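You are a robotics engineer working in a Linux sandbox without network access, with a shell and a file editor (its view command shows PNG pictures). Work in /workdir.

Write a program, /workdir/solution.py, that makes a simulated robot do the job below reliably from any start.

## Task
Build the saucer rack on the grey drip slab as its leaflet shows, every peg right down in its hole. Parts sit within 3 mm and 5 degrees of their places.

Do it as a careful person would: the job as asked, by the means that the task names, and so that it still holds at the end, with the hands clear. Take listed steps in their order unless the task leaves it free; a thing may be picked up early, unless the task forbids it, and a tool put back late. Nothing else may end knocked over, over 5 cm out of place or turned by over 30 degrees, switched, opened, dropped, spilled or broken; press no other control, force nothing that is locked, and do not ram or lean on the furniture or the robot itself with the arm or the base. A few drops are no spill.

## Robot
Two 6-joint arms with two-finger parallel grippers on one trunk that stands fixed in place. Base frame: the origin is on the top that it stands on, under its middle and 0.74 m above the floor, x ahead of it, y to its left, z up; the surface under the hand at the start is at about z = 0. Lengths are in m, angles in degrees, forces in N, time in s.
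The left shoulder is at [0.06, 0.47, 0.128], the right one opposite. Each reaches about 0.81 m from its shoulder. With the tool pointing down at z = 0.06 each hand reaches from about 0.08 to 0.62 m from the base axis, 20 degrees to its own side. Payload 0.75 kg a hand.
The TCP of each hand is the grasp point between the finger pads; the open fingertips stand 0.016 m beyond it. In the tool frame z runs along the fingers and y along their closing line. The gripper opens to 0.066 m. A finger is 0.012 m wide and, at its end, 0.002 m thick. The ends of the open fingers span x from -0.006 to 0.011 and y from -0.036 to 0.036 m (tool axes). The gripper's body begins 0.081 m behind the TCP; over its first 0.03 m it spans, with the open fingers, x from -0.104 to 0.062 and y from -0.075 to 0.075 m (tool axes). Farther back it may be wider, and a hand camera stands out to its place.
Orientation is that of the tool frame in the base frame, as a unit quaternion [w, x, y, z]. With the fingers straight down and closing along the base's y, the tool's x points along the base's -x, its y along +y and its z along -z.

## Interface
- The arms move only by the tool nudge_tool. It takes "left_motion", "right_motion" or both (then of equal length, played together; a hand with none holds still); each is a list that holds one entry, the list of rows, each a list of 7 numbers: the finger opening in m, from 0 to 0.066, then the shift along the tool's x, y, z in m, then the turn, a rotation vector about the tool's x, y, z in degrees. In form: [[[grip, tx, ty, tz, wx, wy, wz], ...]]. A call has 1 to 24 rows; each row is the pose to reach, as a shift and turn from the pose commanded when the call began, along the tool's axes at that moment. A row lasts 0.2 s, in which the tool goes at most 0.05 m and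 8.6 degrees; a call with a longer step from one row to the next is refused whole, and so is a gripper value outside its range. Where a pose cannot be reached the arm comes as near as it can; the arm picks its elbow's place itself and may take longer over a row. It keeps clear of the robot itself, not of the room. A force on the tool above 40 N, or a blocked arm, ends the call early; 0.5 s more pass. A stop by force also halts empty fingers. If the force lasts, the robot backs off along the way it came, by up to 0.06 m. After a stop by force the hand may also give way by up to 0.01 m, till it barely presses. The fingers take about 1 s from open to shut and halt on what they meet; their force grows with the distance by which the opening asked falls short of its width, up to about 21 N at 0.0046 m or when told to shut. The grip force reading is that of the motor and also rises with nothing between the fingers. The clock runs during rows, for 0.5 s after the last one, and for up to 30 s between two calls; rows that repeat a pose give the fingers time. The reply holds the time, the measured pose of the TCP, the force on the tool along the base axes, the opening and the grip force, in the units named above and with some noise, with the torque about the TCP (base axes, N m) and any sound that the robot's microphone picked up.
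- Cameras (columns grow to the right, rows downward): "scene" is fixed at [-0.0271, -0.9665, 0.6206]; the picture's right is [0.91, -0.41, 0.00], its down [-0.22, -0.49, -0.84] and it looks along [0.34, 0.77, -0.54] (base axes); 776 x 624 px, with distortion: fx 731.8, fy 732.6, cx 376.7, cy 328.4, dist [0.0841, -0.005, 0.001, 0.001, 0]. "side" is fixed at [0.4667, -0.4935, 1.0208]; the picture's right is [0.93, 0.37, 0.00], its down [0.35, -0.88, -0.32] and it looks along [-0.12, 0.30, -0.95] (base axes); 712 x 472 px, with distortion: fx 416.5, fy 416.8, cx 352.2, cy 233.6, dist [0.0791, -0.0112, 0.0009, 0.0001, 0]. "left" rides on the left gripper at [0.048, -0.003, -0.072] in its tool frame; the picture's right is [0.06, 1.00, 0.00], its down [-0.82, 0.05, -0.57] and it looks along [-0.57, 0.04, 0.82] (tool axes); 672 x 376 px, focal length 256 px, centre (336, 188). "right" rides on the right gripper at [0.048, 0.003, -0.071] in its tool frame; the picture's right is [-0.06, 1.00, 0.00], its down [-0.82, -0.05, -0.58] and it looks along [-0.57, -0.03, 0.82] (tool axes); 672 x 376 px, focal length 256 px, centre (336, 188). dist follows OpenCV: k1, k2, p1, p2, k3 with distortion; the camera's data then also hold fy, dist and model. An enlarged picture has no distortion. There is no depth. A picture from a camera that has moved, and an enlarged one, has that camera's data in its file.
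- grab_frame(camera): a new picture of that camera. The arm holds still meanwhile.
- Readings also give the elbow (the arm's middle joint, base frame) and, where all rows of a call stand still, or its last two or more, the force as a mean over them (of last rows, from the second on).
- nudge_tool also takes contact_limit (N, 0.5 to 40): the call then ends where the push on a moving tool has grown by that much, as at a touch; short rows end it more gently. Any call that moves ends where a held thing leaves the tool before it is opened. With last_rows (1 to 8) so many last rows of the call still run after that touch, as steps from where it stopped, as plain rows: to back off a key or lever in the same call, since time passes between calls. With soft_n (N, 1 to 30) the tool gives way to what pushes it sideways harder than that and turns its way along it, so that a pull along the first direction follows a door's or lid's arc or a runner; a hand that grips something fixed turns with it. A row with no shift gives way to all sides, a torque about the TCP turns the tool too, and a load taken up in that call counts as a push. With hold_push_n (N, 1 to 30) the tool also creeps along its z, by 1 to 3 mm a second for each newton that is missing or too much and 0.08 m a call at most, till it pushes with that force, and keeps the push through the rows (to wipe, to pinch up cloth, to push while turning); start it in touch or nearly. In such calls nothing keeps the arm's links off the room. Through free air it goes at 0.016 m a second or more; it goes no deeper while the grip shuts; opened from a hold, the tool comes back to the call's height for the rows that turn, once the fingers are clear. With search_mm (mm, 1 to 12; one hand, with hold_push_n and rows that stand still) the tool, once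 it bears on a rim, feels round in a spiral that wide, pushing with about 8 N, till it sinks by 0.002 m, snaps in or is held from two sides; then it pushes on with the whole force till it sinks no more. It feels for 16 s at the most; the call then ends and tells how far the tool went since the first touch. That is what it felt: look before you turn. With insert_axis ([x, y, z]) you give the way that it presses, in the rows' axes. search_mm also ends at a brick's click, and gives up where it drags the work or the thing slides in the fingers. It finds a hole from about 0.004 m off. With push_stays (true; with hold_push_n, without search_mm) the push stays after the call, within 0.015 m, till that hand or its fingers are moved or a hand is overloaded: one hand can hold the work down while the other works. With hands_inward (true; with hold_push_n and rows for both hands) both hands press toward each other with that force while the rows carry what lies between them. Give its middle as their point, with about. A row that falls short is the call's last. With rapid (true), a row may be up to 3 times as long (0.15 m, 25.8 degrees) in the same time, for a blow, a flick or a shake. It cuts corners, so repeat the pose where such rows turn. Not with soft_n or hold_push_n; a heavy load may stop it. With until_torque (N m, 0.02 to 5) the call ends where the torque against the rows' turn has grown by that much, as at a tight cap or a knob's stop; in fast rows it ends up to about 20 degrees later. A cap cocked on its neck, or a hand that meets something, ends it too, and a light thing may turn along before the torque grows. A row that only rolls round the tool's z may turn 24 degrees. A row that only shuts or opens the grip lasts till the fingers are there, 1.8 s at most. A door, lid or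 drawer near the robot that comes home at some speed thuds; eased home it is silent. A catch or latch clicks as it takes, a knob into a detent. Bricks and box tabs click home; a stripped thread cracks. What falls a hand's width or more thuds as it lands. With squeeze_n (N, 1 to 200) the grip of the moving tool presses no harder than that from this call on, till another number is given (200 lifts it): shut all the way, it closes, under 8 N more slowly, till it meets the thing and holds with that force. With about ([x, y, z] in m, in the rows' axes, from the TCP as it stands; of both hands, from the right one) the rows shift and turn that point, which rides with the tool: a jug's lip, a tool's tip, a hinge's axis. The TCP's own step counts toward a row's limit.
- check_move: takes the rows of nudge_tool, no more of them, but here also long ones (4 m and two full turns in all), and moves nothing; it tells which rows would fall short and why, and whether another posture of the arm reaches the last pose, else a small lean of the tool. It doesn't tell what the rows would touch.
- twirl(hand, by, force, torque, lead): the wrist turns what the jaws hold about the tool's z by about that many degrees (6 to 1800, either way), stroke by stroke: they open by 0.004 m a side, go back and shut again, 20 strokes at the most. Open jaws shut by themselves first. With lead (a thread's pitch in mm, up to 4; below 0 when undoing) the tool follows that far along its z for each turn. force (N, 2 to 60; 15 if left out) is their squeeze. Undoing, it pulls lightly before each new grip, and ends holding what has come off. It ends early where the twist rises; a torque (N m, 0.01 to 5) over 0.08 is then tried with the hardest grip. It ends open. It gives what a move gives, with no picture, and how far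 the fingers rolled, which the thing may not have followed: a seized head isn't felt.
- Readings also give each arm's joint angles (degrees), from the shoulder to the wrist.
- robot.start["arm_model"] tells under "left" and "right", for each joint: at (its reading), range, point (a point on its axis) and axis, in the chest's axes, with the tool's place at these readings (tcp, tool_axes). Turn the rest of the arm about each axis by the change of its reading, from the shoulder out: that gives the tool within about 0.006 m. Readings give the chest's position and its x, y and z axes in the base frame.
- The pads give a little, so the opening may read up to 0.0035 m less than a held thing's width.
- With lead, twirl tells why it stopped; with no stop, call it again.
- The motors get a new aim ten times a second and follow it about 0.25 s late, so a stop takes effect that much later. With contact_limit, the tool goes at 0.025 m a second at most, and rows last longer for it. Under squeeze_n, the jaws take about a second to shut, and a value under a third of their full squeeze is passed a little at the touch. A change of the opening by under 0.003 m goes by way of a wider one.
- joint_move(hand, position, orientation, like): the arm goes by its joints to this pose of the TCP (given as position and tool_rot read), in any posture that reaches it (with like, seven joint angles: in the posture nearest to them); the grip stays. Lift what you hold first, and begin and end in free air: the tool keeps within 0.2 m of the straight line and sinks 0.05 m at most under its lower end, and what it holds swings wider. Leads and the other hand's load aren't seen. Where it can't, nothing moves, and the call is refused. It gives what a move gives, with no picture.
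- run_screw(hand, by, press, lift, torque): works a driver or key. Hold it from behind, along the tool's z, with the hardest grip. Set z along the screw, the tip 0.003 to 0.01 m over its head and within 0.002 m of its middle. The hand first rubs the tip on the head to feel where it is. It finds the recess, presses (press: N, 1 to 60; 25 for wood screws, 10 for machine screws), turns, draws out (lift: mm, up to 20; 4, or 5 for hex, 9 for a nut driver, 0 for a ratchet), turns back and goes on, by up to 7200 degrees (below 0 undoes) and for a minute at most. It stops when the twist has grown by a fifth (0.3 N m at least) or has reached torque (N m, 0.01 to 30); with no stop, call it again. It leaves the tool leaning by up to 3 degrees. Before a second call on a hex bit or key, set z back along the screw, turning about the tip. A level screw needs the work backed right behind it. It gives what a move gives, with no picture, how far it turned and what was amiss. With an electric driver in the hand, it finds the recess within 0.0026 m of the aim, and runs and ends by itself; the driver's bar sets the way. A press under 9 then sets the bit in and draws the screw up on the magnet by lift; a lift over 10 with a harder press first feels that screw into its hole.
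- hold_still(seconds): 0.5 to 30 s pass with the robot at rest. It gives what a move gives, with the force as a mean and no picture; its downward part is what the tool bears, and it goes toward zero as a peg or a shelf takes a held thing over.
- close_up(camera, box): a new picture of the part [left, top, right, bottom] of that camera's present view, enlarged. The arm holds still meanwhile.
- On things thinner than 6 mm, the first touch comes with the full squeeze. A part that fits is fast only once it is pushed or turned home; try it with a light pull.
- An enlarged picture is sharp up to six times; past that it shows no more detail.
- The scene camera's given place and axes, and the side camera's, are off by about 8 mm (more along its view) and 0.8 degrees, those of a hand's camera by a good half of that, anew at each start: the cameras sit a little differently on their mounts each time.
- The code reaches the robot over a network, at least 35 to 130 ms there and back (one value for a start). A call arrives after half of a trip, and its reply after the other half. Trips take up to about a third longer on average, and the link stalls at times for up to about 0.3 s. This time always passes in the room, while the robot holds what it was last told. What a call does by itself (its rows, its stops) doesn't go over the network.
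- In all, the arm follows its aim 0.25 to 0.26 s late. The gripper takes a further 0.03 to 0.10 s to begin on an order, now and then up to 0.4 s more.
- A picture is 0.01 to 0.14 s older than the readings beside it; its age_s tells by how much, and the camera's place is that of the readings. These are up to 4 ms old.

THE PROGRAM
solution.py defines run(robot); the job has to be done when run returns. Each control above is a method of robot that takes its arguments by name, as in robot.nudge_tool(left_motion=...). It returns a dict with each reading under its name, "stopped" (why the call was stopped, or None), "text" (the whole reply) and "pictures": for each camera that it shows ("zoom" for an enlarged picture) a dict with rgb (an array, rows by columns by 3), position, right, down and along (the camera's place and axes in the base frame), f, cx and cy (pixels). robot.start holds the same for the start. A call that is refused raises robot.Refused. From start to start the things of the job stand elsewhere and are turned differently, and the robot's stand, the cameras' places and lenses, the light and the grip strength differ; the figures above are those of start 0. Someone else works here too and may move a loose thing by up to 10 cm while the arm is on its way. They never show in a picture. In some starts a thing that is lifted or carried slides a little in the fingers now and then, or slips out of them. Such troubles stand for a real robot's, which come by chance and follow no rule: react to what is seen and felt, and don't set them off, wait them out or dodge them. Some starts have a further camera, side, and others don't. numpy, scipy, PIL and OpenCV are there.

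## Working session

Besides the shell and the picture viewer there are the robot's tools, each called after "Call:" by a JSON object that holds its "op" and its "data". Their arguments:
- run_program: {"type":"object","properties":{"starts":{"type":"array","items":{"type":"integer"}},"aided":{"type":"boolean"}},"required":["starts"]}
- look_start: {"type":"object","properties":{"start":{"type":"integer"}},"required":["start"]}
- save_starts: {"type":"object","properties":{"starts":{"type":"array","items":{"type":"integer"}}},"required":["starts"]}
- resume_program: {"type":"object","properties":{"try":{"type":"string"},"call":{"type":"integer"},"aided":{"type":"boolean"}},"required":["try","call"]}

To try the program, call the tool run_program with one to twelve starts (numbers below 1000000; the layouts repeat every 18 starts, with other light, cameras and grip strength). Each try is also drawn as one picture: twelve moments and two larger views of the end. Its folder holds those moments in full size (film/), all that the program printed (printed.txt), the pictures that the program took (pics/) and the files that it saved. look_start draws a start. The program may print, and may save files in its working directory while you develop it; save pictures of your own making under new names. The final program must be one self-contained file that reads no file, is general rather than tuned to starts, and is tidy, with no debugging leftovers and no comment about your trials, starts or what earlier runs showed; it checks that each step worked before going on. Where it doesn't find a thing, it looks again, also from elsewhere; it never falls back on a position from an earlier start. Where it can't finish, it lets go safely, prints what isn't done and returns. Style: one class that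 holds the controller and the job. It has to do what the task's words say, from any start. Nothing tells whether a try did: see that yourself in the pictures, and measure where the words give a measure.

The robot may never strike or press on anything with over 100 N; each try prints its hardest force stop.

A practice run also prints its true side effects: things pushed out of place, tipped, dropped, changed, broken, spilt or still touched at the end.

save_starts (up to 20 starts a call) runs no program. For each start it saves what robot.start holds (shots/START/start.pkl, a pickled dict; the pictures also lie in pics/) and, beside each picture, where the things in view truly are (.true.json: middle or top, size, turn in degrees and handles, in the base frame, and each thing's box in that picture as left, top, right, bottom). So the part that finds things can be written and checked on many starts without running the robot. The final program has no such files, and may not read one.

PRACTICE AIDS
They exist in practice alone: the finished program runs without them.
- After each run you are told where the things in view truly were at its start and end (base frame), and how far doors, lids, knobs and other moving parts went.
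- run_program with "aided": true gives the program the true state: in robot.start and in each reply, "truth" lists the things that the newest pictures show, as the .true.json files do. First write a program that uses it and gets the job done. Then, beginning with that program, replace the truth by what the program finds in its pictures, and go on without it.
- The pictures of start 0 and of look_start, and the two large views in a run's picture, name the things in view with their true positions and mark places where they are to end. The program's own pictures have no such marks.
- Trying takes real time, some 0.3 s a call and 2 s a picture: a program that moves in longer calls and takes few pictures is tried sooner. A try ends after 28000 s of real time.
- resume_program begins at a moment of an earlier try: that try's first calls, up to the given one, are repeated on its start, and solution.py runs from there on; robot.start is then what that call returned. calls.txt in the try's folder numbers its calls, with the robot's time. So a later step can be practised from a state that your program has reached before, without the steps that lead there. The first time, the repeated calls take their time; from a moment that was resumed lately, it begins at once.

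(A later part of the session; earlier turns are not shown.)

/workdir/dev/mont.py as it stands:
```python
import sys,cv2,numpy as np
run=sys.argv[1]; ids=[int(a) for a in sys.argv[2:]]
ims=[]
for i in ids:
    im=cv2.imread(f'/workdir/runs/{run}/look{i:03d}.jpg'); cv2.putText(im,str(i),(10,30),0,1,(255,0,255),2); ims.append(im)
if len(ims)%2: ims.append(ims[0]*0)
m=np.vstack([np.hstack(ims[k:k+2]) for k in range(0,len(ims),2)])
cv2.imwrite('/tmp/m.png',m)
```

```bash
cd /workdir && sed -n '330,470p' runs/010_start46/trace.txt | cut -c1-220
```

```text
 321.2 c213      look91 zoom HELD 0.98/97 d[-0.5 -0.2 0.1 -0.2 0.4 -0.0] sd[0.6 0.2 0.3 0.1 0.6 0.8]
 321.2 c213    insert True (0, 0) feet [1.1 0.1 0.2]
 324.0 c214      grip 0.022 gap 22.6 0.1
 326.1 c215      go z131 err [0.4 0.1 -0.6] [-0.0 -0.1 0.2] F [0.3 -0.7 -2.8] gap 22.6
 326.1 c216      look92  
 326.1 c216    plan right short peg#20 slab#5 6.22
 326.1 c216  RELAY real 528
 326.1 c216    plan left short peg#20 holder#7 0.41
 326.1 c216    plan right short peg#20 slab#5 0.18
 326.1 c216    plan left short peg#20 holder#7 0.41
 326.1 c216    plan right short peg#20 slab#5 0.19
 326.1 c216    plan left short peg#20 holder#7 0.40
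 326.1 c216    plan right short peg#20 slab#5 0.63
 326.1 c216    plan left short peg#20 holder#7 0.43
 326.1 c216    plan right short peg#20 slab#5 1.66
 331.8 c217      travel right [300.0 -399.3 270.0] err [1.4 1.3 -0.6] gap 22.6
 331.8 c217  READY_LEFT real 535
 333.2 c218      grip 0.066 gap 66.1 0.1
 337.9 c219      travel left [240.0 100.0 270.0] err [-0.7 1.0 -9.4] gap 66.1
 341.6 c222      travel left [200.0 60.0 250.0] err [0.1 -1.1 -1.4] gap 66.1
 345.8 c224      travel left [360.0 100.0 250.0] err [1.8 -0.4 -1.0] gap 66.1
 350.6 c226      travel left [300.0 100.0 220.0] err [-0.6 0.4 -3.3] gap 66.1
 350.6 c227      look93  slab#5 0.88/59 d[-0.9 -0.4 -7.1]; holder#7 1.00/33 d[3.0 -1.0 -2.8]; rail#8 0.96/77 d[1.2 -0.2 -6.5]; rail#9 0.85/74 d[0.2 -0.2 -6.6]; cup#10 0.97/39 d[-3.8 1.1 -11.4]; bar#11 0.32/34 d[-4.1 0.9 
 350.6 c227      look93  bar#11 0.32/34 d[-0.2 -0.9 -0.2]; bar#12 0.47/34 d[0.1 -0.9 -0.3]
 350.6 c227      look94  slab#5 0.72/40 d[-0.9 1.8 -0.6]; holder#7 0.59/46 d[2.1 0.4 -0.2]; rail#8 1.00/59 d[0.9 -1.9 -0.7]; rail#9 0.98/87 d[1.0 -1.8 -0.4]; bar#11 0.44/34 d[2.3 0.3 -0.4]; bar#12 0.44/36 d[2.1 1.0 -0.2]
 350.6 c227      look95  slab#5 0.76/62 d[4.6 -1.0 2.2]; holder#7 0.83/35 d[-2.3 -3.9 1.4]; rail#8 0.80/87 d[-4.5 0.9 2.3]; rail#9 0.94/72 d[-4.5 0.9 2.0]; cup#10 1.00/39 d[-1.3 -4.9 3.1]; bar#11 0.38/34 d[-2.8 -3.8 2.4]
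 350.6 c227      look96  slab#5 0.48/25 d[1.4 2.4 0.1]; holder#7 0.70/44 d[1.7 -1.9 0.1]; rail#8 0.98/41 d[-1.4 -2.4 -0.1]; rail#9 0.99/85 d[-1.3 -2.3 0.2]; bar#12 0.50/6 d[2.5 -1.4 0.7]; tall peg#13 0.72/57 d[1.8 -1.9 0
 350.6 c227  PICK left short peg#20 [419.1 107.7 6.0] pitch 0 [0.0 0.0 63.0] yaw -90 real 560
 355.9 c228      grip 0.022 gap 21.7 0.1
 359.9 c229      travel left [419.7 105.8 125.0] err [0.6 -1.5 1.7] gap 21.7
 359.9 c230      look97  tall peg#13 0.41/110 d[-0.3 -0.3 -0.4]; tall peg#14 0.43/49 d[-0.2 -0.2 -0.4]; tall peg#15 0.00/16 d[-0.2 -0.2 -0.4]
 362.2 c231      go z110 err [-0.3 -0.2 1.1] [-0.3 0.2 -0.1] F [0.4 -0.6 0.9] gap 21.7
 362.2 c232      look98  tall peg#13 0.40/117 d[-0.2 0.2 -0.2]; tall peg#14 0.28/43 d[-0.1 0.3 -0.1]; tall peg#16 0.46/105 d[-0.2 0.3 -0.2]
 364.6 c233      go z80 err [0.2 0.3 0.6] [0.1 0.1 -0.4] F [0.4 -1.3 1.2] gap 21.7
 366.4 c234      grip 0.0 gap 8.4 33.2
 368.6 c235      go z115 err [0.7 0.2 -6.9] [0.3 0.1 -0.1] F [0.0 0.0 -2.2] gap 8.4
 368.6 c236      look99  HELD 0.97/77 d[-0.1 -0.1 -0.4 -0.1 -0.3 0.0] sd[0.4 0.3 0.7 0.2 0.2 0.7]; holder#7 0.42/67 d[0.2 -0.0 -0.2]; rail#8 0.00/20 d[0.1 -0.1 -0.3]; tall peg#13 0.43/93 d[0.2 -0.0 -0.1]; tall peg#14 0.3
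 368.6 c236       slip gain 0.0 [0.0 0.0 -0.0 0.0 0.0 0.0] 
 368.6 c237      look100 zoom HELD 0.97/271 d[-0.1 0.1 0.0 0.1 0.1 -0.0] sd[0.3 0.3 0.5 0.1 0.2 0.7]; tall peg#13 0.14/21 d[-0.0 -0.0 -0.0]; tall peg#16 0.00/85 d[-0.0 -0.0 -0.0]
 368.6 c237  PLACE left short peg holder#7 [268.7 6.5 5.9]
 373.4 c238      travel left [269.6 4.0 131.4] err [-2.5 2.7 0.4] gap 8.4
 373.4 c239      look101  HELD 1.00/77 d[-0.2 0.0 0.2 0.0 0.2 0.0] sd[0.3 0.3 0.5 0.1 0.2 0.7]
 373.4 c239       slip gain 0.0 [0.0 0.0 -0.0 0.0 0.0 0.0] 
 373.4 c240      look102 zoom HELD 0.99/269 d[-0.0 0.0 0.2 -0.0 0.1 -0.0] sd[0.3 0.3 0.4 0.1 0.1 0.7]
 376.4 c241      go z112 err [-0.5 1.0 -2.5] [0.6 -0.5 -0.3] F [-0.2 0.5 1.0] gap 8.4
 376.4 c242      look103  HELD 1.00/77 d[0.1 -0.1 -0.1 -0.1 -0.1 -0.0] sd[0.3 0.3 0.5 0.1 0.2 0.7]; bar#12 0.39/18 d[-0.7 -0.1 -0.4]; tall peg#15 0.49/105 d[-0.1 0.1 -0.0]
 376.4 c242       slip gain 0.2 [0.0 -0.0 -1.0 0.0 0.0 0.0] 
 376.4 c243      look104 zoom HELD 0.87/269 d[-0.1 0.0 0.1 0.0 0.1 -0.0] sd[0.3 0.3 0.4 0.1 0.1 0.7]; slab#5 0.33/15 d[0.1 0.0 -0.0]
 379.1 c244      go z99 err [0.6 -0.1 -1.7] [-0.1 0.0 0.0] F [0.1 -2.4 1.8] gap 8.4
 380.7 c245      go z99 err [0.7 0.2 2.2] [0.0 -0.2 -0.0] F [1.1 -1.0 -2.2] gap 8.4
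 382.3 c246      go z99 err [0.1 0.4 -0.1] [0.1 0.1 -0.0] F [-0.3 2.3 0.3] gap 8.4
 384.3 c247      PUSH z90 err [0.3 -0.4 0.3] [0.1 0.1 0.1] F [-0.2 0.4 0.8] gap 8.4
 384.3 c248      look105  HELD 0.84/58 d[-0.2 -0.1 -0.4 -0.1 0.1 -0.0] sd[0.5 0.3 0.5 0.2 0.4 0.7]; tall peg#14 0.31/80 d[-0.1 0.1 -0.2]; tall peg#15 0.45/101 d[-0.1 0.1 -0.2]
 384.3 c248       slip gain 4.8 [0.0 -0.0 -7.0 -0.0 2.0 -0.0] 
 384.3 c249      look106 zoom HELD 0.74/207 d[0.1 0.1 -0.1 0.1 -0.1 -0.0] sd[0.4 0.3 0.4 0.1 0.3 0.7]; slab#5 0.40/20 d[0.1 0.0 0.0]
 387.2 c250      PUSH z77 err [0.5 -0.5 2.6] [-0.1 -0.1 0.0] F [0.7 -1.0 8.6] gap 8.4
 387.2 c251      look107  HELD 0.80/44 d[-0.2 -0.1 0.0 -0.1 0.2 0.0] sd[0.6 0.3 0.5 0.2 0.5 0.7]; tall peg#14 0.03/92 d[-0.0 -0.1 -0.0]; tall peg#15 0.44/93 d[-0.0 -0.1 -0.0]
 387.2 c251       slip gain 28.5 [0.0 -0.0 -12.0 -0.0 1.0 -0.0] JUMP
 387.2 c251      look107  HELD 0.75/68 d[4.2 -0.1 1.0 -0.4 -4.5 0.0] sd[0.5 0.3 1.2 0.2 0.4 0.8]; tall peg#14 0.02/92 d[0.0 -0.0 -0.0]; tall peg#15 0.44/93 d[-0.0 -0.0 -0.0]
 387.2 c252      look108 zoom HELD 0.42/212 d[-0.7 -0.0 0.9 0.0 0.1 -0.0] sd[0.4 0.3 0.7 0.1 0.3 0.8]
 387.2 c252    insert False (0, 0) feet [1.0 -2.7 13.5]
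 387.2 c252  PRINT The short peg has not gone in; trying again.
 390.8 c253      go z116 err [0.6 0.8 -0.2] [0.3 -0.2 -0.0] F [0.5 -0.2 -2.4] gap 8.4
 390.8 c254      look109  HELD 0.67/72 d[-0.8 0.1 -0.3 0.2 0.9 -0.0] sd[0.4 0.3 0.8 0.2 0.4 0.8]; tall peg#15 0.48/112 d[-0.1 -0.3 -0.1]
 390.8 c254       slip gain 26.7 [0.0 -0.0 11.0 -0.0 2.0 -0.0] JUMP
 390.8 c254      look109  HELD 1.00/80 d[-0.2 0.1 -1.0 0.3 0.3 0.0] sd[0.5 0.3 1.2 0.2 0.3 0.9]
 390.8 c255      look110 zoom HELD 0.93/270 d[0.2 0.0 -0.9 -0.0 0.4 0.0] sd[0.3 0.3 0.6 0.1 0.2 0.9]
 394.4 c256      travel left [269.4 4.0 130.8] err [0.6 0.1 -0.9] gap 8.4
 394.4 c257      look111  HELD 1.00/78 d[0.3 0.0 -0.1 0.1 -0.3 0.0] sd[0.4 0.3 0.6 0.1 0.2 0.9]
 394.4 c257       slip gain 0.0 [0.0 -0.0 -1.0 0.0 0.0 0.0] 
 394.4 c258      look112 zoom HELD 1.00/270 d[-0.2 0.0 -0.0 -0.0 0.3 0.0] sd[0.3 0.3 0.5 0.1 0.1 0.9]
 397.4 c259      go z112 err [-0.3 -0.6 1.8] [-0.4 0.0 -0.0] F [-0.2 -0.4 1.3] gap 8.4
 397.4 c260      look113  HELD 1.00/78 d[-0.0 -0.0 -0.1 -0.0 -0.0 0.0] sd[0.3 0.3 0.5 0.1 0.2 0.9]; tall peg#15 0.45/111 d[0.1 -0.3 0.3]
 397.4 c260       slip gain 0.0 [0.0 -0.0 -0.0 0.0 0.0 0.0] 
 397.4 c261      look114 zoom HELD 0.97/270 d[-0.1 0.0 0.1 0.0 0.1 -0.0] sd[0.3 0.3 0.4 0.1 0.1 0.9]
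 400.4 c262      go z99 err [0.4 -0.8 0.7] [0.0 -0.2 -0.1] F [-0.5 0.6 1.1] gap 8.4
 402.0 c263      go z99 err [-0.5 0.0 -0.9] [-0.0 0.1 -0.0] F [2.6 -6.4 -0.5] gap 8.4
 403.8 c264      PUSH z90 err [0.3 0.0 1.6] [-0.0 -0.1 -0.1] F [0.7 -0.9 1.8] gap 8.4
 403.8 c265      look115  HELD 0.68/77 d[-0.2 -0.1 0.1 -0.1 0.2 -0.0] sd[0.5 0.3 0.5 0.1 0.4 0.9]; tall peg#14 0.33/90 d[-0.3 0.1 -0.3]; tall peg#15 0.46/99 d[-0.3 0.1 -0.3]
 403.8 c265       slip gain 3.4 [-0.0 -0.0 -5.0 -0.0 2.0 -0.0] 
 403.8 c266      look116 zoom HELD 0.67/269 d[0.2 0.1 0.0 0.1 -0.2 0.0] sd[0.4 0.3 0.4 0.1 0.2 0.9]; slab#5 0.47/17 d[0.0 0.0 0.0]
 406.6 c267      PUSH z77 err [0.4 -0.5 3.2] [-0.0 -0.0 0.0] F [0.7 -1.9 8.0] gap 8.4
 406.6 c268      look117  HELD 0.82/44 d[-0.2 -0.1 -0.4 -0.1 0.1 0.0] sd[0.6 0.3 0.5 0.2 0.4 0.9]; tall peg#14 0.07/92 d[0.1 0.1 -0.1]; tall peg#15 0.42/91 d[0.2 0.1 -0.1]
 406.6 c268       slip gain 30.0 [0.0 -0.0 -11.0 -0.0 1.0 -0.0] JUMP
 406.6 c268      look117  HELD 0.77/65 d[4.0 -0.0 1.0 -0.3 -4.2 0.0] sd[0.5 0.3 1.2 0.2 0.4 0.9]; tall peg#14 0.09/92 d[0.0 -0.0 -0.0]; tall peg#15 0.42/91 d[0.0 -0.0 -0.0]
 406.6 c269      look118 zoom HELD 0.57/220 d[-1.0 -0.0 0.8 0.1 0.5 0.0] sd[0.3 0.3 0.6 0.1 0.3 0.9]
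 406.6 c269    insert False (0, 0) feet [0.6 -2.3 12.6]
 406.6 c269  PRINT The short peg has not gone in; trying again.
 410.1 c270      go z116 err [-0.6 1.4 -1.0] [0.0 0.1 -0.0] F [-0.4 0.2 -1.6] gap 8.4
 410.1 c271      look119  HELD 0.68/74 d[-0.8 0.1 -0.2 0.2 0.8 -0.0] sd[0.4 0.3 0.7 0.2 0.4 0.9]; tall peg#15 0.47/109 d[-0.3 -0.2 -0.2]
 410.1 c271       slip gain 27.6 [-0.0 -0.0 10.0 -0.0 2.0 -0.0] JUMP
 410.1 c271      look119  HELD 1.00/80 d[0.3 0.0 -0.7 0.2 -0.5 0.0] sd[0.4 0.3 1.1 0.2 0.3 1.0]; tall peg#15 0.48/108 d[-0.0 -0.0 -0.0]
 410.1 c272      look120 zoom HELD 0.93/272 d[0.2 0.0 -1.2 0.0 0.5 0.0] sd[0.3 0.3 0.6 0.1 0.2 1.0]
 413.8 c273      travel left [270.3 4.0 130.8] err [0.1 -2.1 2.0] gap 8.4
 413.8 c274      look121  HELD 1.00/80 d[0.3 -0.0 -0.1 0.0 -0.3 -0.0] sd[0.3 0.3 0.6 0.1 0.2 1.0]
 413.8 c274       slip gain 0.0 [-0.0 -0.0 -0.0 0.0 0.0 0.0] 
 413.8 c275      look122 zoom HELD 1.00/271 d[-0.2 0.0 -0.1 -0.0 0.3 -0.0] sd[0.3 0.3 0.5 0.1 0.1 1.0]
 416.9 c276      go z112 err [1.0 0.1 1.7] [-0.0 -0.2 -0.1] F [-0.4 0.0 0.9] gap 8.4
 416.9 c277      look123  HELD 1.00/80 d[0.0 -0.0 -0.1 -0.0 -0.1 -0.0] sd[0.3 0.3 0.5 0.1 0.2 1.0]
 416.9 c277       slip gain 0.0 [0.0 -0.0 -0.0 0.0 0.0 0.0] 
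 416.9 c278      look124 zoom HELD 0.92/271 d[-0.1 0.0 0.0 0.0 0.1 -0.0] sd[0.3 0.3 0.4 0.1 0.1 1.0]
 419.9 c279      go z99 err [0.0 -0.1 1.3] [-0.4 0.1 0.3] F [1.3 0.0 2.4] gap 8.4
 421.9 c280      PUSH z90 err [-0.5 -0.2 0.1] [-0.0 0.0 -0.1] F [0.2 0.1 1.4] gap 8.4
 421.9 c281      look125  HELD 0.90/59 d[-0.1 -0.1 0.0 -0.1 0.1 -0.0] sd[0.5 0.3 0.5 0.1 0.4 1.0]; tall peg#14 0.18/91 d[-0.1 0.1 -0.1]; tall peg#15 0.45/100 d[-0.1 0.1 -0.1]
 421.9 c281       slip gain 3.0 [-0.0 -0.0 -5.0 -0.0 1.0 -0.0] 
 421.9 c282      look126 zoom HELD 0.77/205 d[0.0 0.1 0.0 0.1 -0.0 0.0] sd[0.4 0.3 0.4 0.1 0.3 1.0]
 424.8 c283      PUSH z77 err [0.0 -1.4 3.4] [-0.4 -0.1 -0.1] F [0.1 -0.8 8.4] gap 8.4
 424.8 c284      look127  HELD 0.71/45 d[-0.3 -0.2 -0.5 -0.1 0.1 0.0] sd[0.6 0.3 0.5 0.2 0.5 1.0]; tall peg#14 0.03/94 d[-0.1 -0.2 0.0]; tall peg#15 0.41/97 d[-0.2 -0.2 0.0]
 424.8 c284       slip gain 21.4 [2.0 -0.0 -13.0 0.0 0.0 0.0] JUMP
 424.8 c284      look127  HELD 0.75/75 d[4.8 -0.1 0.3 -0.3 -4.7 -0.0] sd[0.4 0.3 1.2 0.2 0.4 1.0]; tall peg#14 0.03/94 d[-0.0 -0.0 -0.0]; tall peg#15 0.41/97 d[-0.0 -0.0 -0.0]
 424.8 c285      look128 zoom HELD 0.54/226 d[-0.4 -0.1 -0.2 -0.2 0.5 -0.0] sd[0.3 0.3 0.6 0.1 0.2 1.0]
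 424.8 c285    insert False (0.9, 0) feet [1.4 -3.6 12.9]
 424.8 c285  PRINT The short peg has not gone in; trying again.
 428.2 c286      go z116 err [-0.8 1.5 -2.7] [0.6 0.3 -0.0] F [0.5 -0.3 -2.8] gap 8.4
 428.2 c287      look129  HELD 0.68/78 d[-0.8 0.2 -0.2 0.2 0.8 0.0] sd[0.4 0.3 0.7 0.2 0.4 1.0]; tall peg#15 0.48/111 d[-0.0 0.3 -0.5]
 428.2 c287       slip gain 24.8 [-0.0 -0.0 10.0 -0.0 3.0 -0.0] JUMP
 428.2 c287      look129  HELD 1.00/82 d[-0.2 0.0 -0.5 0.2 0.7 0.0] sd[0.4 0.3 1.1 0.2 0.3 1.1]; tall peg#15 0.49/111 d[0.0 -0.0 -0.1]
 428.2 c288      look130 zoom HELD 0.91/274 d[0.4 0.1 -1.4 0.0 0.5 0.0] sd[0.3 0.3 0.6 0.1 0.2 1.1]
 432.0 c289      travel left [268.5 4.1 130.7] err [-0.3 -0.8 0.2] gap 8.4
 432.0 c290      look131  HELD 1.00/80 d[0.3 0.0 -0.2 0.0 -0.3 0.0] sd[0.3 0.3 0.6 0.1 0.2 1.1]
 432.0 c290       slip gain 0.0 [-0.0 -0.0 -0.0 0.0 0.0 0.0] 
 432.0 c291      look132 zoom HELD 1.00/275 d[-0.1 0.0 -0.1 0.0 0.3 0.0] sd[0.3 0.3 0.5 0.1 0.1 1.1]
 434.9 c292      go z112 err [0.9 0.1 0.4] [-0.1 0.0 0.1] F [0.8 -0.9 1.8] gap 8.4
 434.9 c293      look133  HELD 1.00/80 d[0.1 -0.0 -0.1 -0.0 -0.1 -0.0] sd[0.3 0.3 0.5 0.1 0.2 1.1]; tall peg#15 0.46/110 d[-0.2 0.1 0.2]
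 434.9 c293       slip gain 1.8 [-0.0 -0.0 1.0 0.0 -1.0 0.0] 
 434.9 c294      look134 zoom HELD 0.95/275 d[-0.1 0.0 0.1 0.0 0.2 -0.0] sd[0.3 0.3 0.4 0.1 0.1 1.1]
 437.8 c295      go z99 err [0.1 -0.1 0.4] [-0.2 -0.0 0.0] F [1.1 -0.7 0.9] gap 8.4
 439.9 c296      PUSH z90 err [-0.0 0.1 0.1] [-0.2 -0.0 -0.0] F [-1.0 0.0 1.2] gap 8.4
 439.9 c297      look135  HELD 0.90/60 d[-0.2 -0.0 -0.4 -0.0 0.1 -0.0] sd[0.5 0.3 0.5 0.1 0.4 1.1]; tall peg#14 0.25/96 d[-0.0 -0.0 0.1]; tall peg#15 0.44/95 d[-0.0 -0.0 0.1]
 439.9 c297       slip gain 6.6 [-0.0 -0.0 -5.0 0.0 0.0 0.0] JUMP
 439.9 c297      look135  HELD 0.91/78 d[4.2 0.2 -1.8 0.2 -5.4 0.0] sd[0.4 0.3 1.2 0.2 0.3 1.1]; tall peg#14 0.24/96 d[-0.0 -0.0 0.0]; tall peg#15 0.44/95 d[-0.0 -0.0 0.0]
 439.9 c298      look136 zoom HELD 0.62/266 d[-0.6 -0.2 0.2 -0.3 0.7 -0.0] sd[0.3 0.3 0.6 0.1 0.2 1.1]; slab#5 0.29/17 d[-0.0 0.0 0.0]
 443.4 c299      PUSH z74 err [0.4 -1.2 6.0] [-0.6 -0.1 -0.3] F [-1.9 5.9 3.6] gap 8.4
 443.4 c300      look137  HELD 0.86/49 d[-0.2 -0.0 0.2 -0.0 0.2 0.0] sd[0.5 0.3 0.6 0.2 0.5 1.1]; tall peg#14 0.13/76 d[-0.0 0.1 -0.1]; tall peg#15 0.34/104 d[-0.0 0.1 -0.1]
 443.4 c300       slip gain 0.0 [-0.0 -0.0 -0.0 0.0 0.0 0.0] 
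 443.4 c301      look138 zoom HELD 0.70/172 d[-0.3 -0.0 0.0 -0.1 0.4 0.0] sd[0.5 0.3 0.5 0.1 0.4 1.1]
 443.4 c301    insert True (-0.9, 0) feet [-0.5 -1.5 3.2]
 446.0 c302      grip 0.022 gap 22.6 0.1
 448.0 c303      go z126 err [-0.3 0.9 -0.8] [0.3 0.1 -0.2] F [0.2 -0.8 -2.1] gap 22.6
 448.0 c304      look139  
 453.4 c305      travel left [300.0 399.7 270.0] err [-2.6 1.5 -1.1] gap 22.6
```

```bash
cd /workdir && python3 dev/mont.py 010_start46 103 105 107 108
```

```text
(no output)
```

View /tmp/m.png

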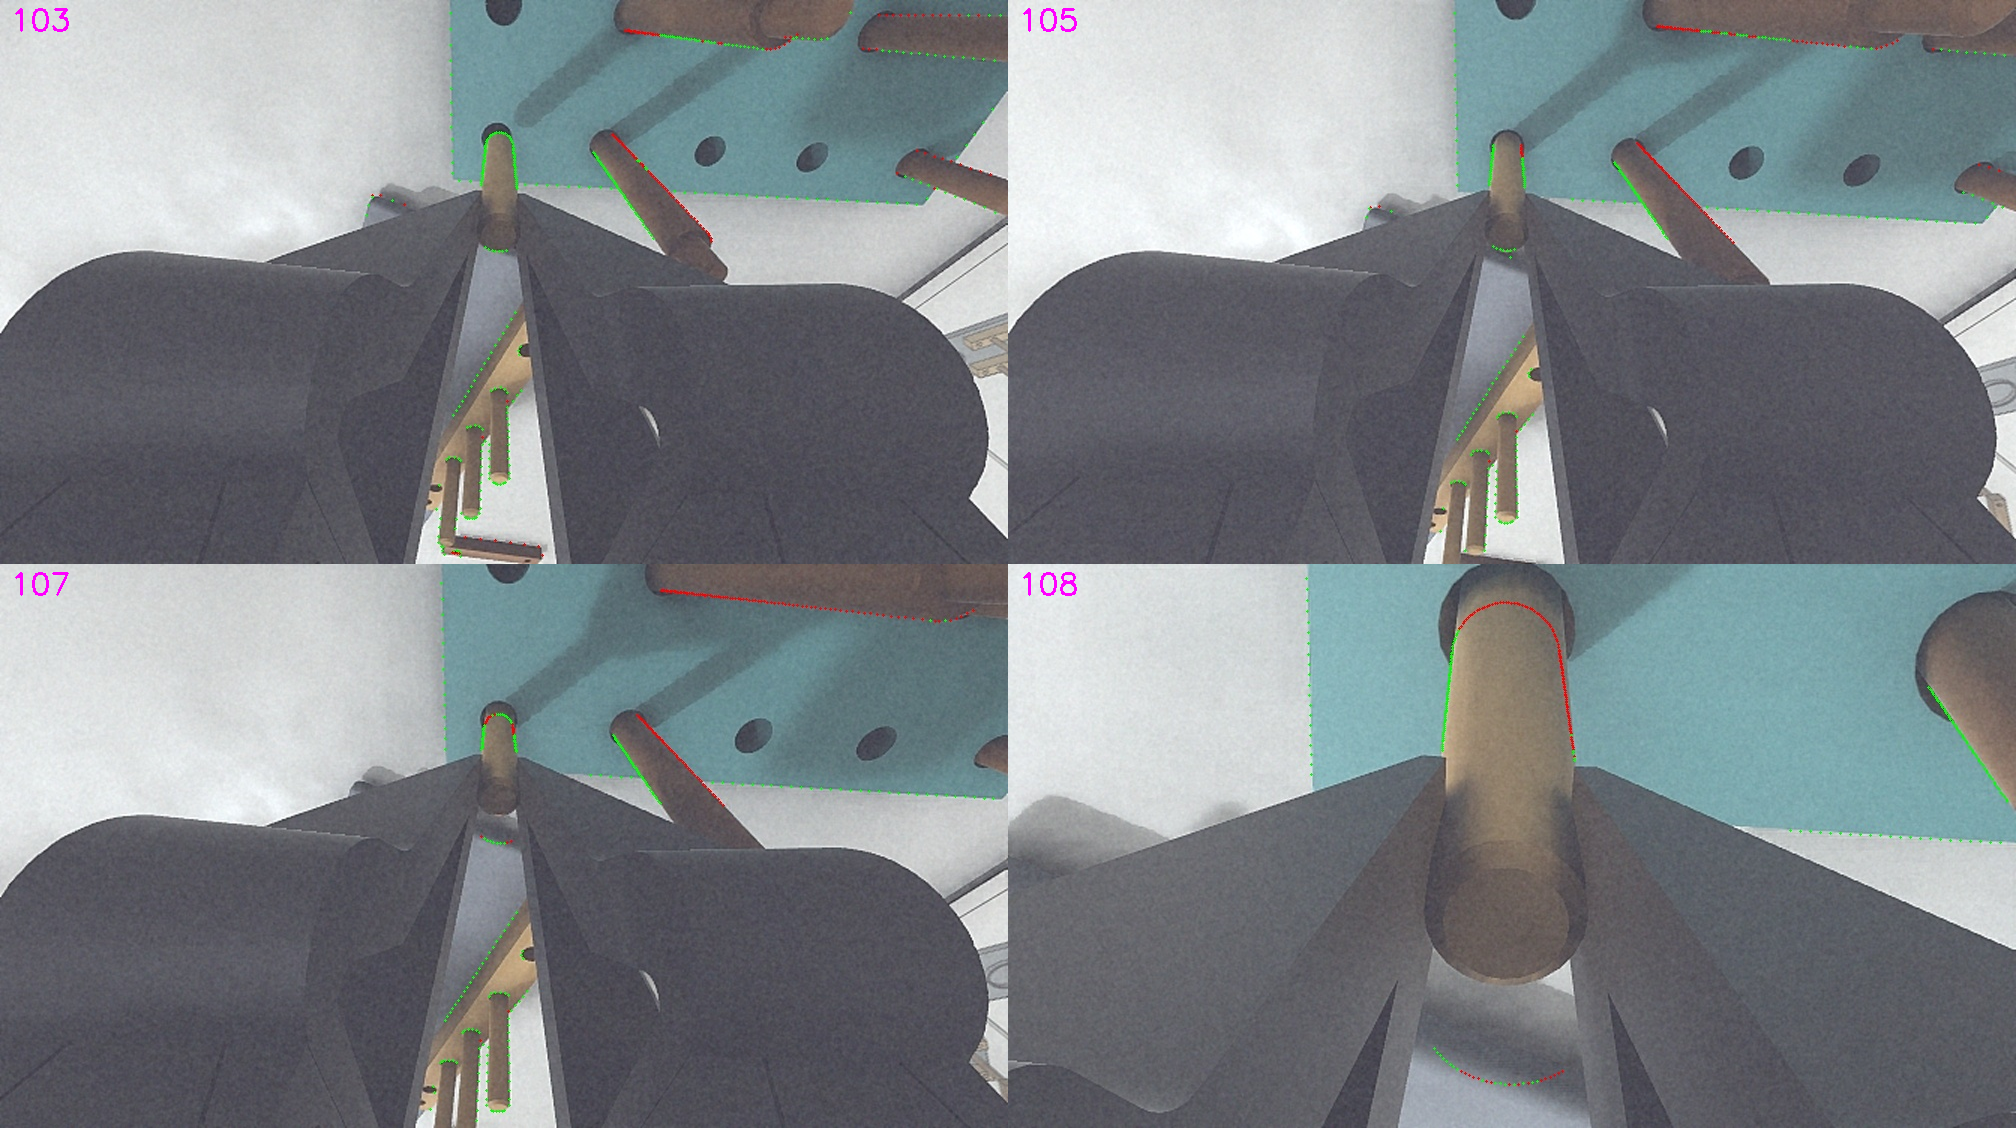

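```bash
cd /workdir && sed -n '196,286p' runs/010_start51/trace.txt | grep -v "slip gain 0" | cut -c1-200
```

```text
 209.9 c111      go z73 err [0.2 -0.5 -2.5] [-0.1 -0.0 0.0] F [0.1 0.0 2.0] gap 21.8
 211.5 c112      go z73 err [0.2 0.7 1.3] [0.1 0.0 0.1] F [0.2 -2.5 -1.7] gap 21.8
 213.3 c113      grip 0.0 gap 8.5 33.1
 215.4 c114      go z109 err [0.0 -1.7 -4.2] [-0.5 0.1 -0.1] F [-0.3 -0.2 -3.0] gap 8.5
 215.4 c115      look41  HELD 1.00/74 d[0.0 -0.5 0.1 -0.5 -0.2 -0.0] sd[0.3 0.2 0.6 0.2 0.2 0.7]; slab#5 0.00/25 d[0.3 0.1 -0.1]
 215.4 c116      look42 zoom HELD 1.00/251 d[-0.1 0.0 0.3 0.0 0.0 0.0] sd[0.2 0.2 0.5 0.1 0.1 0.7]
 215.4 c116  PLACE right short peg slab#5 [309.6 -119.6 12.0]
 219.6 c117      travel right [327.7 -119.3 133.0] err [-2.0 -1.5 -1.3] gap 8.5
 219.6 c118      look43  HELD 1.00/74 d[-0.1 0.1 -0.0 0.1 0.1 -0.0] sd[0.2 0.2 0.5 0.1 0.2 0.7]
 219.6 c119      look44 zoom HELD 1.00/253 d[0.1 0.0 -0.1 0.0 -0.1 -0.0] sd[0.2 0.2 0.4 0.1 0.1 0.7]
 222.2 c120      go z114 err [1.8 -0.4 0.3] [0.2 0.0 -0.3] F [3.8 4.6 0.8] gap 8.5
 222.2 c121      look45  HELD 0.98/42 d[-0.1 0.0 -0.0 0.0 0.0 0.0] sd[0.5 0.2 0.5 0.1 0.4 0.7]; slab#5 0.49/67 d[-0.0 -0.0 0.1]; bar#11 0.24/17 d[-0.5 -0.1 0.3]
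 222.2 c122      look46 zoom HELD 0.98/150 d[-0.0 0.0 0.0 0.0 0.0 0.0] sd[0.4 0.2 0.4 0.1 0.3 0.7]
 225.0 c123      go z101 err [0.4 -0.3 0.4] [-0.0 -0.3 -0.1] F [0.1 0.7 2.3] gap 8.5
 226.6 c124      go z101 err [0.1 1.1 -0.9] [0.1 0.1 0.3] F [-1.5 -2.7 0.3] gap 8.5
 228.1 c125      go z101 err [-1.3 -0.6 0.4] [0.0 0.2 0.3] F [1.8 1.7 -0.5] gap 8.5
 229.7 c126      go z101 err [-0.1 0.8 -0.3] [0.0 0.1 -0.1] F [-2.2 -3.4 -0.4] gap 8.5
 231.7 c127      PUSH z92 err [0.5 0.6 4.9] [0.2 -0.1 0.3] F [-1.0 -0.7 8.2] gap 8.5
 231.7 c128      look47  HELD 1.00/20 d[-0.1 -0.1 0.0 -0.1 0.1 -0.0] sd[0.5 0.2 0.5 0.2 0.5 0.7]; slab#5 0.25/69 d[0.3 0.0 -0.1]
 231.7 c129      look48 zoom HELD 0.94/81 d[-0.1 -0.1 0.1 -0.2 0.1 0.0] sd[0.5 0.2 0.4 0.1 0.5 0.7]
 231.7 c129    insert False (0, 0) feet [0.3 0.7 17.0]
 231.7 c129  PRINT The short peg has not gone in; trying again.
 234.9 c130      go z135 err [-0.8 -1.1 -1.3] [-0.3 0.1 0.0] F [0.5 -0.5 -1.4] gap 8.5
 234.9 c131      look49  HELD 0.98/54 d[-0.2 0.1 -0.1 0.1 0.2 -0.0] sd[0.6 0.2 0.5 0.1 0.6 0.7]
 234.9 c132      look50 zoom HELD 0.99/186 d[-0.1 0.0 -0.1 0.0 0.2 -0.0] sd[0.4 0.2 0.4 0.1 0.4 0.7]
 238.1 c133      travel right [327.4 -119.4 133.3] err [-1.1 1.0 1.7] gap 8.5
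 238.1 c134      look51  HELD 1.00/74 d[0.4 0.0 -0.0 0.0 -0.3 -0.0] sd[0.2 0.2 0.5 0.1 0.2 0.7]
 238.1 c135      look52 zoom HELD 1.00/253 d[-0.0 0.0 0.1 0.0 0.0 0.0] sd[0.2 0.2 0.4 0.1 0.1 0.7]
 241.1 c136      go z114 err [-0.4 0.4 -0.6] [0.1 -0.3 -0.1] F [3.2 4.3 0.4] gap 8.5
 241.1 c137      look53  HELD 1.00/37 d[-0.1 0.0 -0.0 0.0 0.0 0.0] sd[0.5 0.2 0.5 0.1 0.4 0.7]; slab#5 0.47/68 d[0.1 0.1 -0.3]; bar#11 0.19/16 d[-0.2 -0.2 -0.2]
 241.1 c138      look54 zoom HELD 0.98/133 d[-0.1 0.0 0.0 0.0 0.1 0.0] sd[0.4 0.2 0.4 0.1 0.4 0.7]
 243.7 c139      go z101 err [0.3 0.3 1.9] [0.4 -0.3 -0.1] F [0.2 1.1 1.8] gap 8.5
 245.3 c140      go z101 err [0.6 0.5 0.4] [0.2 -0.1 -0.0] F [-1.0 -2.8 0.2] gap 8.5
 246.9 c141      go z101 err [0.2 0.1 0.0] [0.0 0.0 -0.0] F [0.7 1.0 0.2] gap 8.5
 248.9 c142      PUSH z92 err [0.7 0.9 4.9] [0.1 -0.1 -0.0] F [-1.5 -0.7 8.9] gap 8.5
 248.9 c143      look55  HELD 1.00/23 d[-0.1 -0.2 0.1 -0.1 0.1 -0.0] sd[0.5 0.2 0.5 0.2 0.5 0.8]; slab#5 0.23/69 d[0.0 -0.2 -0.1]; bar#11 0.29/21 d[-0.1 0.0 -0.2]
 248.9 c144      look56 zoom HELD 0.86/87 d[-0.3 -0.1 0.1 -0.2 0.2 0.0] sd[0.5 0.2 0.4 0.1 0.5 0.8]; rail#9 0.11/138 d[0.0 -0.0 0.0]
 248.9 c144    insert False (0, 0) feet [0.6 0.9 17.1]
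 248.9 c144  PRINT The short peg has not gone in; trying again.
 252.0 c145      go z135 err [-0.8 -1.4 -3.0] [-0.3 0.1 0.2] F [0.2 -0.4 -2.1] gap 8.5
 252.0 c146      look57  HELD 0.98/54 d[-0.2 0.1 -0.1 0.1 0.2 -0.0] sd[0.6 0.2 0.5 0.1 0.6 0.8]
 252.0 c147      look58 zoom HELD 0.98/187 d[-0.3 0.1 -0.1 0.1 0.4 0.0] sd[0.4 0.2 0.4 0.1 0.4 0.8]
 255.0 c148      travel right [328.2 -119.5 133.4] err [1.1 0.2 -0.7] gap 8.5
 255.0 c149      look59  HELD 1.00/75 d[0.2 0.0 -0.0 0.0 -0.2 -0.0] sd[0.2 0.2 0.5 0.1 0.2 0.8]
 255.0 c150      look60 zoom HELD 1.00/254 d[-0.0 0.0 0.1 0.0 0.0 0.0] sd[0.2 0.2 0.4 0.1 0.1 0.8]
 258.1 c151      go z114 err [1.8 0.1 -0.5] [-0.0 -0.1 -0.2] F [3.0 4.7 0.9] gap 8.5
 258.1 c152      look61  HELD 1.00/46 d[-0.1 0.0 -0.1 -0.0 0.0 0.0] sd[0.5 0.2 0.5 0.1 0.4 0.8]; slab#5 0.49/68 d[-0.1 0.1 -0.2]
 258.1 c153      look62 zoom HELD 0.98/165 d[-0.1 0.1 0.0 0.1 0.1 0.0] sd[0.4 0.2 0.4 0.1 0.3 0.8]
 260.8 c154      go z101 err [0.2 0.4 1.7] [0.1 -0.5 0.1] F [-0.2 1.0 2.2] gap 8.5
 262.4 c155      go z101 err [-0.7 -0.2 0.8] [-0.0 0.1 0.2] F [-1.2 -1.4 0.4] gap 8.5
 264.0 c156      go z101 err [-0.7 0.0 -1.2] [-0.1 0.3 -0.1] F [-1.2 -2.5 0.0] gap 8.5
 265.5 c157      go z101 err [-0.1 1.0 -0.6] [0.2 -0.0 0.3] F [1.4 3.8 -0.2] gap 8.5
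 267.5 c158      PUSH z92 err [0.9 1.4 5.7] [0.5 -0.4 0.1] F [-0.5 -0.5 8.2] gap 8.5
 267.5 c159      look63  HELD 1.00/28 d[-0.1 -0.1 0.1 -0.0 0.1 0.0] sd[0.5 0.2 0.5 0.1 0.5 0.8]; slab#5 0.19/68 d[-0.1 0.1 -0.1]; bar#11 0.35/20 d[-0.1 -0.0 -0.2]
 267.5 c160      look64 zoom HELD 0.97/107 d[-0.3 -0.0 0.1 -0.0 0.2 0.0] sd[0.4 0.2 0.4 0.1 0.5 0.8]
 267.5 c160    insert False (0.9, 0) feet [1.8 1.8 18.0]
 267.5 c160  PRINT The short peg has not gone in; trying again.
 270.6 c161      go z136 err [-0.3 -0.7 -1.7] [-0.0 0.1 0.2] F [0.0 0.7 -3.4] gap 8.5
 270.6 c162      look65  HELD 1.00/60 d[-0.1 0.1 -0.1 0.0 0.1 -0.0] sd[0.5 0.2 0.5 0.1 0.5 0.8]
 270.6 c163      look66 zoom HELD 1.00/214 d[0.0 0.1 0.0 0.1 -0.0 -0.0] sd[0.2 0.2 0.4 0.1 0.2 0.8]
 273.7 c164      travel right [326.4 -119.4 133.2] err [-0.1 -2.4 -1.0] gap 8.5
 273.7 c165      look67  HELD 1.00/75 d[-0.0 0.0 -0.0 0.0 0.0 -0.0] sd[0.2 0.2 0.5 0.1 0.2 0.8]
 273.7 c166      look68 zoom HELD 1.00/257 d[-0.0 0.0 0.0 0.0 0.0 0.0] sd[0.2 0.2 0.4 0.1 0.1 0.8]
 276.4 c167      go z114 err [1.2 1.0 1.8] [0.1 -0.3 -0.0] F [2.4 4.0 0.0] gap 8.5
 276.4 c168      look69  HELD 0.98/43 d[-0.0 0.0 -0.0 0.0 0.0 0.0] sd[0.5 0.2 0.5 0.1 0.4 0.8]; slab#5 0.33/66 d[0.1 0.3 0.1]
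 276.4 c169      look70 zoom HELD 0.97/154 d[-0.1 0.0 0.0 0.0 0.1 0.0] sd[0.4 0.2 0.4 0.1 0.3 0.8]
 279.1 c170      go z101 err [1.4 1.6 2.3] [0.7 -0.4 -0.4] F [0.3 -0.2 1.5] gap 8.5
 280.8 c171      go z101 err [0.6 0.8 0.2] [-0.0 -0.4 0.1] F [0.4 0.2 1.0] gap 8.5
 282.4 c172      go z101 err [-1.3 0.4 0.3] [-0.1 0.2 -0.0] F [1.6 1.5 -1.1] gap 8.5
 284.0 c173      go z101 err [0.6 -0.5 0.3] [-0.1 -0.1 -0.0] F [2.6 2.9 -0.7] gap 8.5
 286.0 c174      PUSH z92 err [0.4 0.7 0.8] [0.2 0.1 -0.2] F [0.3 1.4 0.9] gap 8.5
 286.0 c175      look71  HELD 1.00/16 d[-0.1 -0.1 0.0 -0.1 0.1 0.0] sd[0.5 0.2 0.5 0.2 0.5 0.8]; slab#5 0.20/70 d[-0.3 -0.0 -0.1]; bar#11 0.25/20 d[-0.6 0.0 -0.3]
 286.0 c176      look72 zoom HELD 0.97/71 d[-0.2 -0.2 0.1 -0.2 0.1 -0.0] sd[0.5 0.2 0.4 0.1 0.5 0.8]
 288.6 c177      PUSH z77 err [0.8 1.0 2.9] [0.1 0.1 -0.2] F [0.6 -1.2 9.5] gap 8.5
 288.6 c178      look73  HELD 1.00/8 d[0.0 0.0 0.0 -0.0 0.0 0.0] sd[0.6 0.3 0.5 0.2 0.6 0.8]
```

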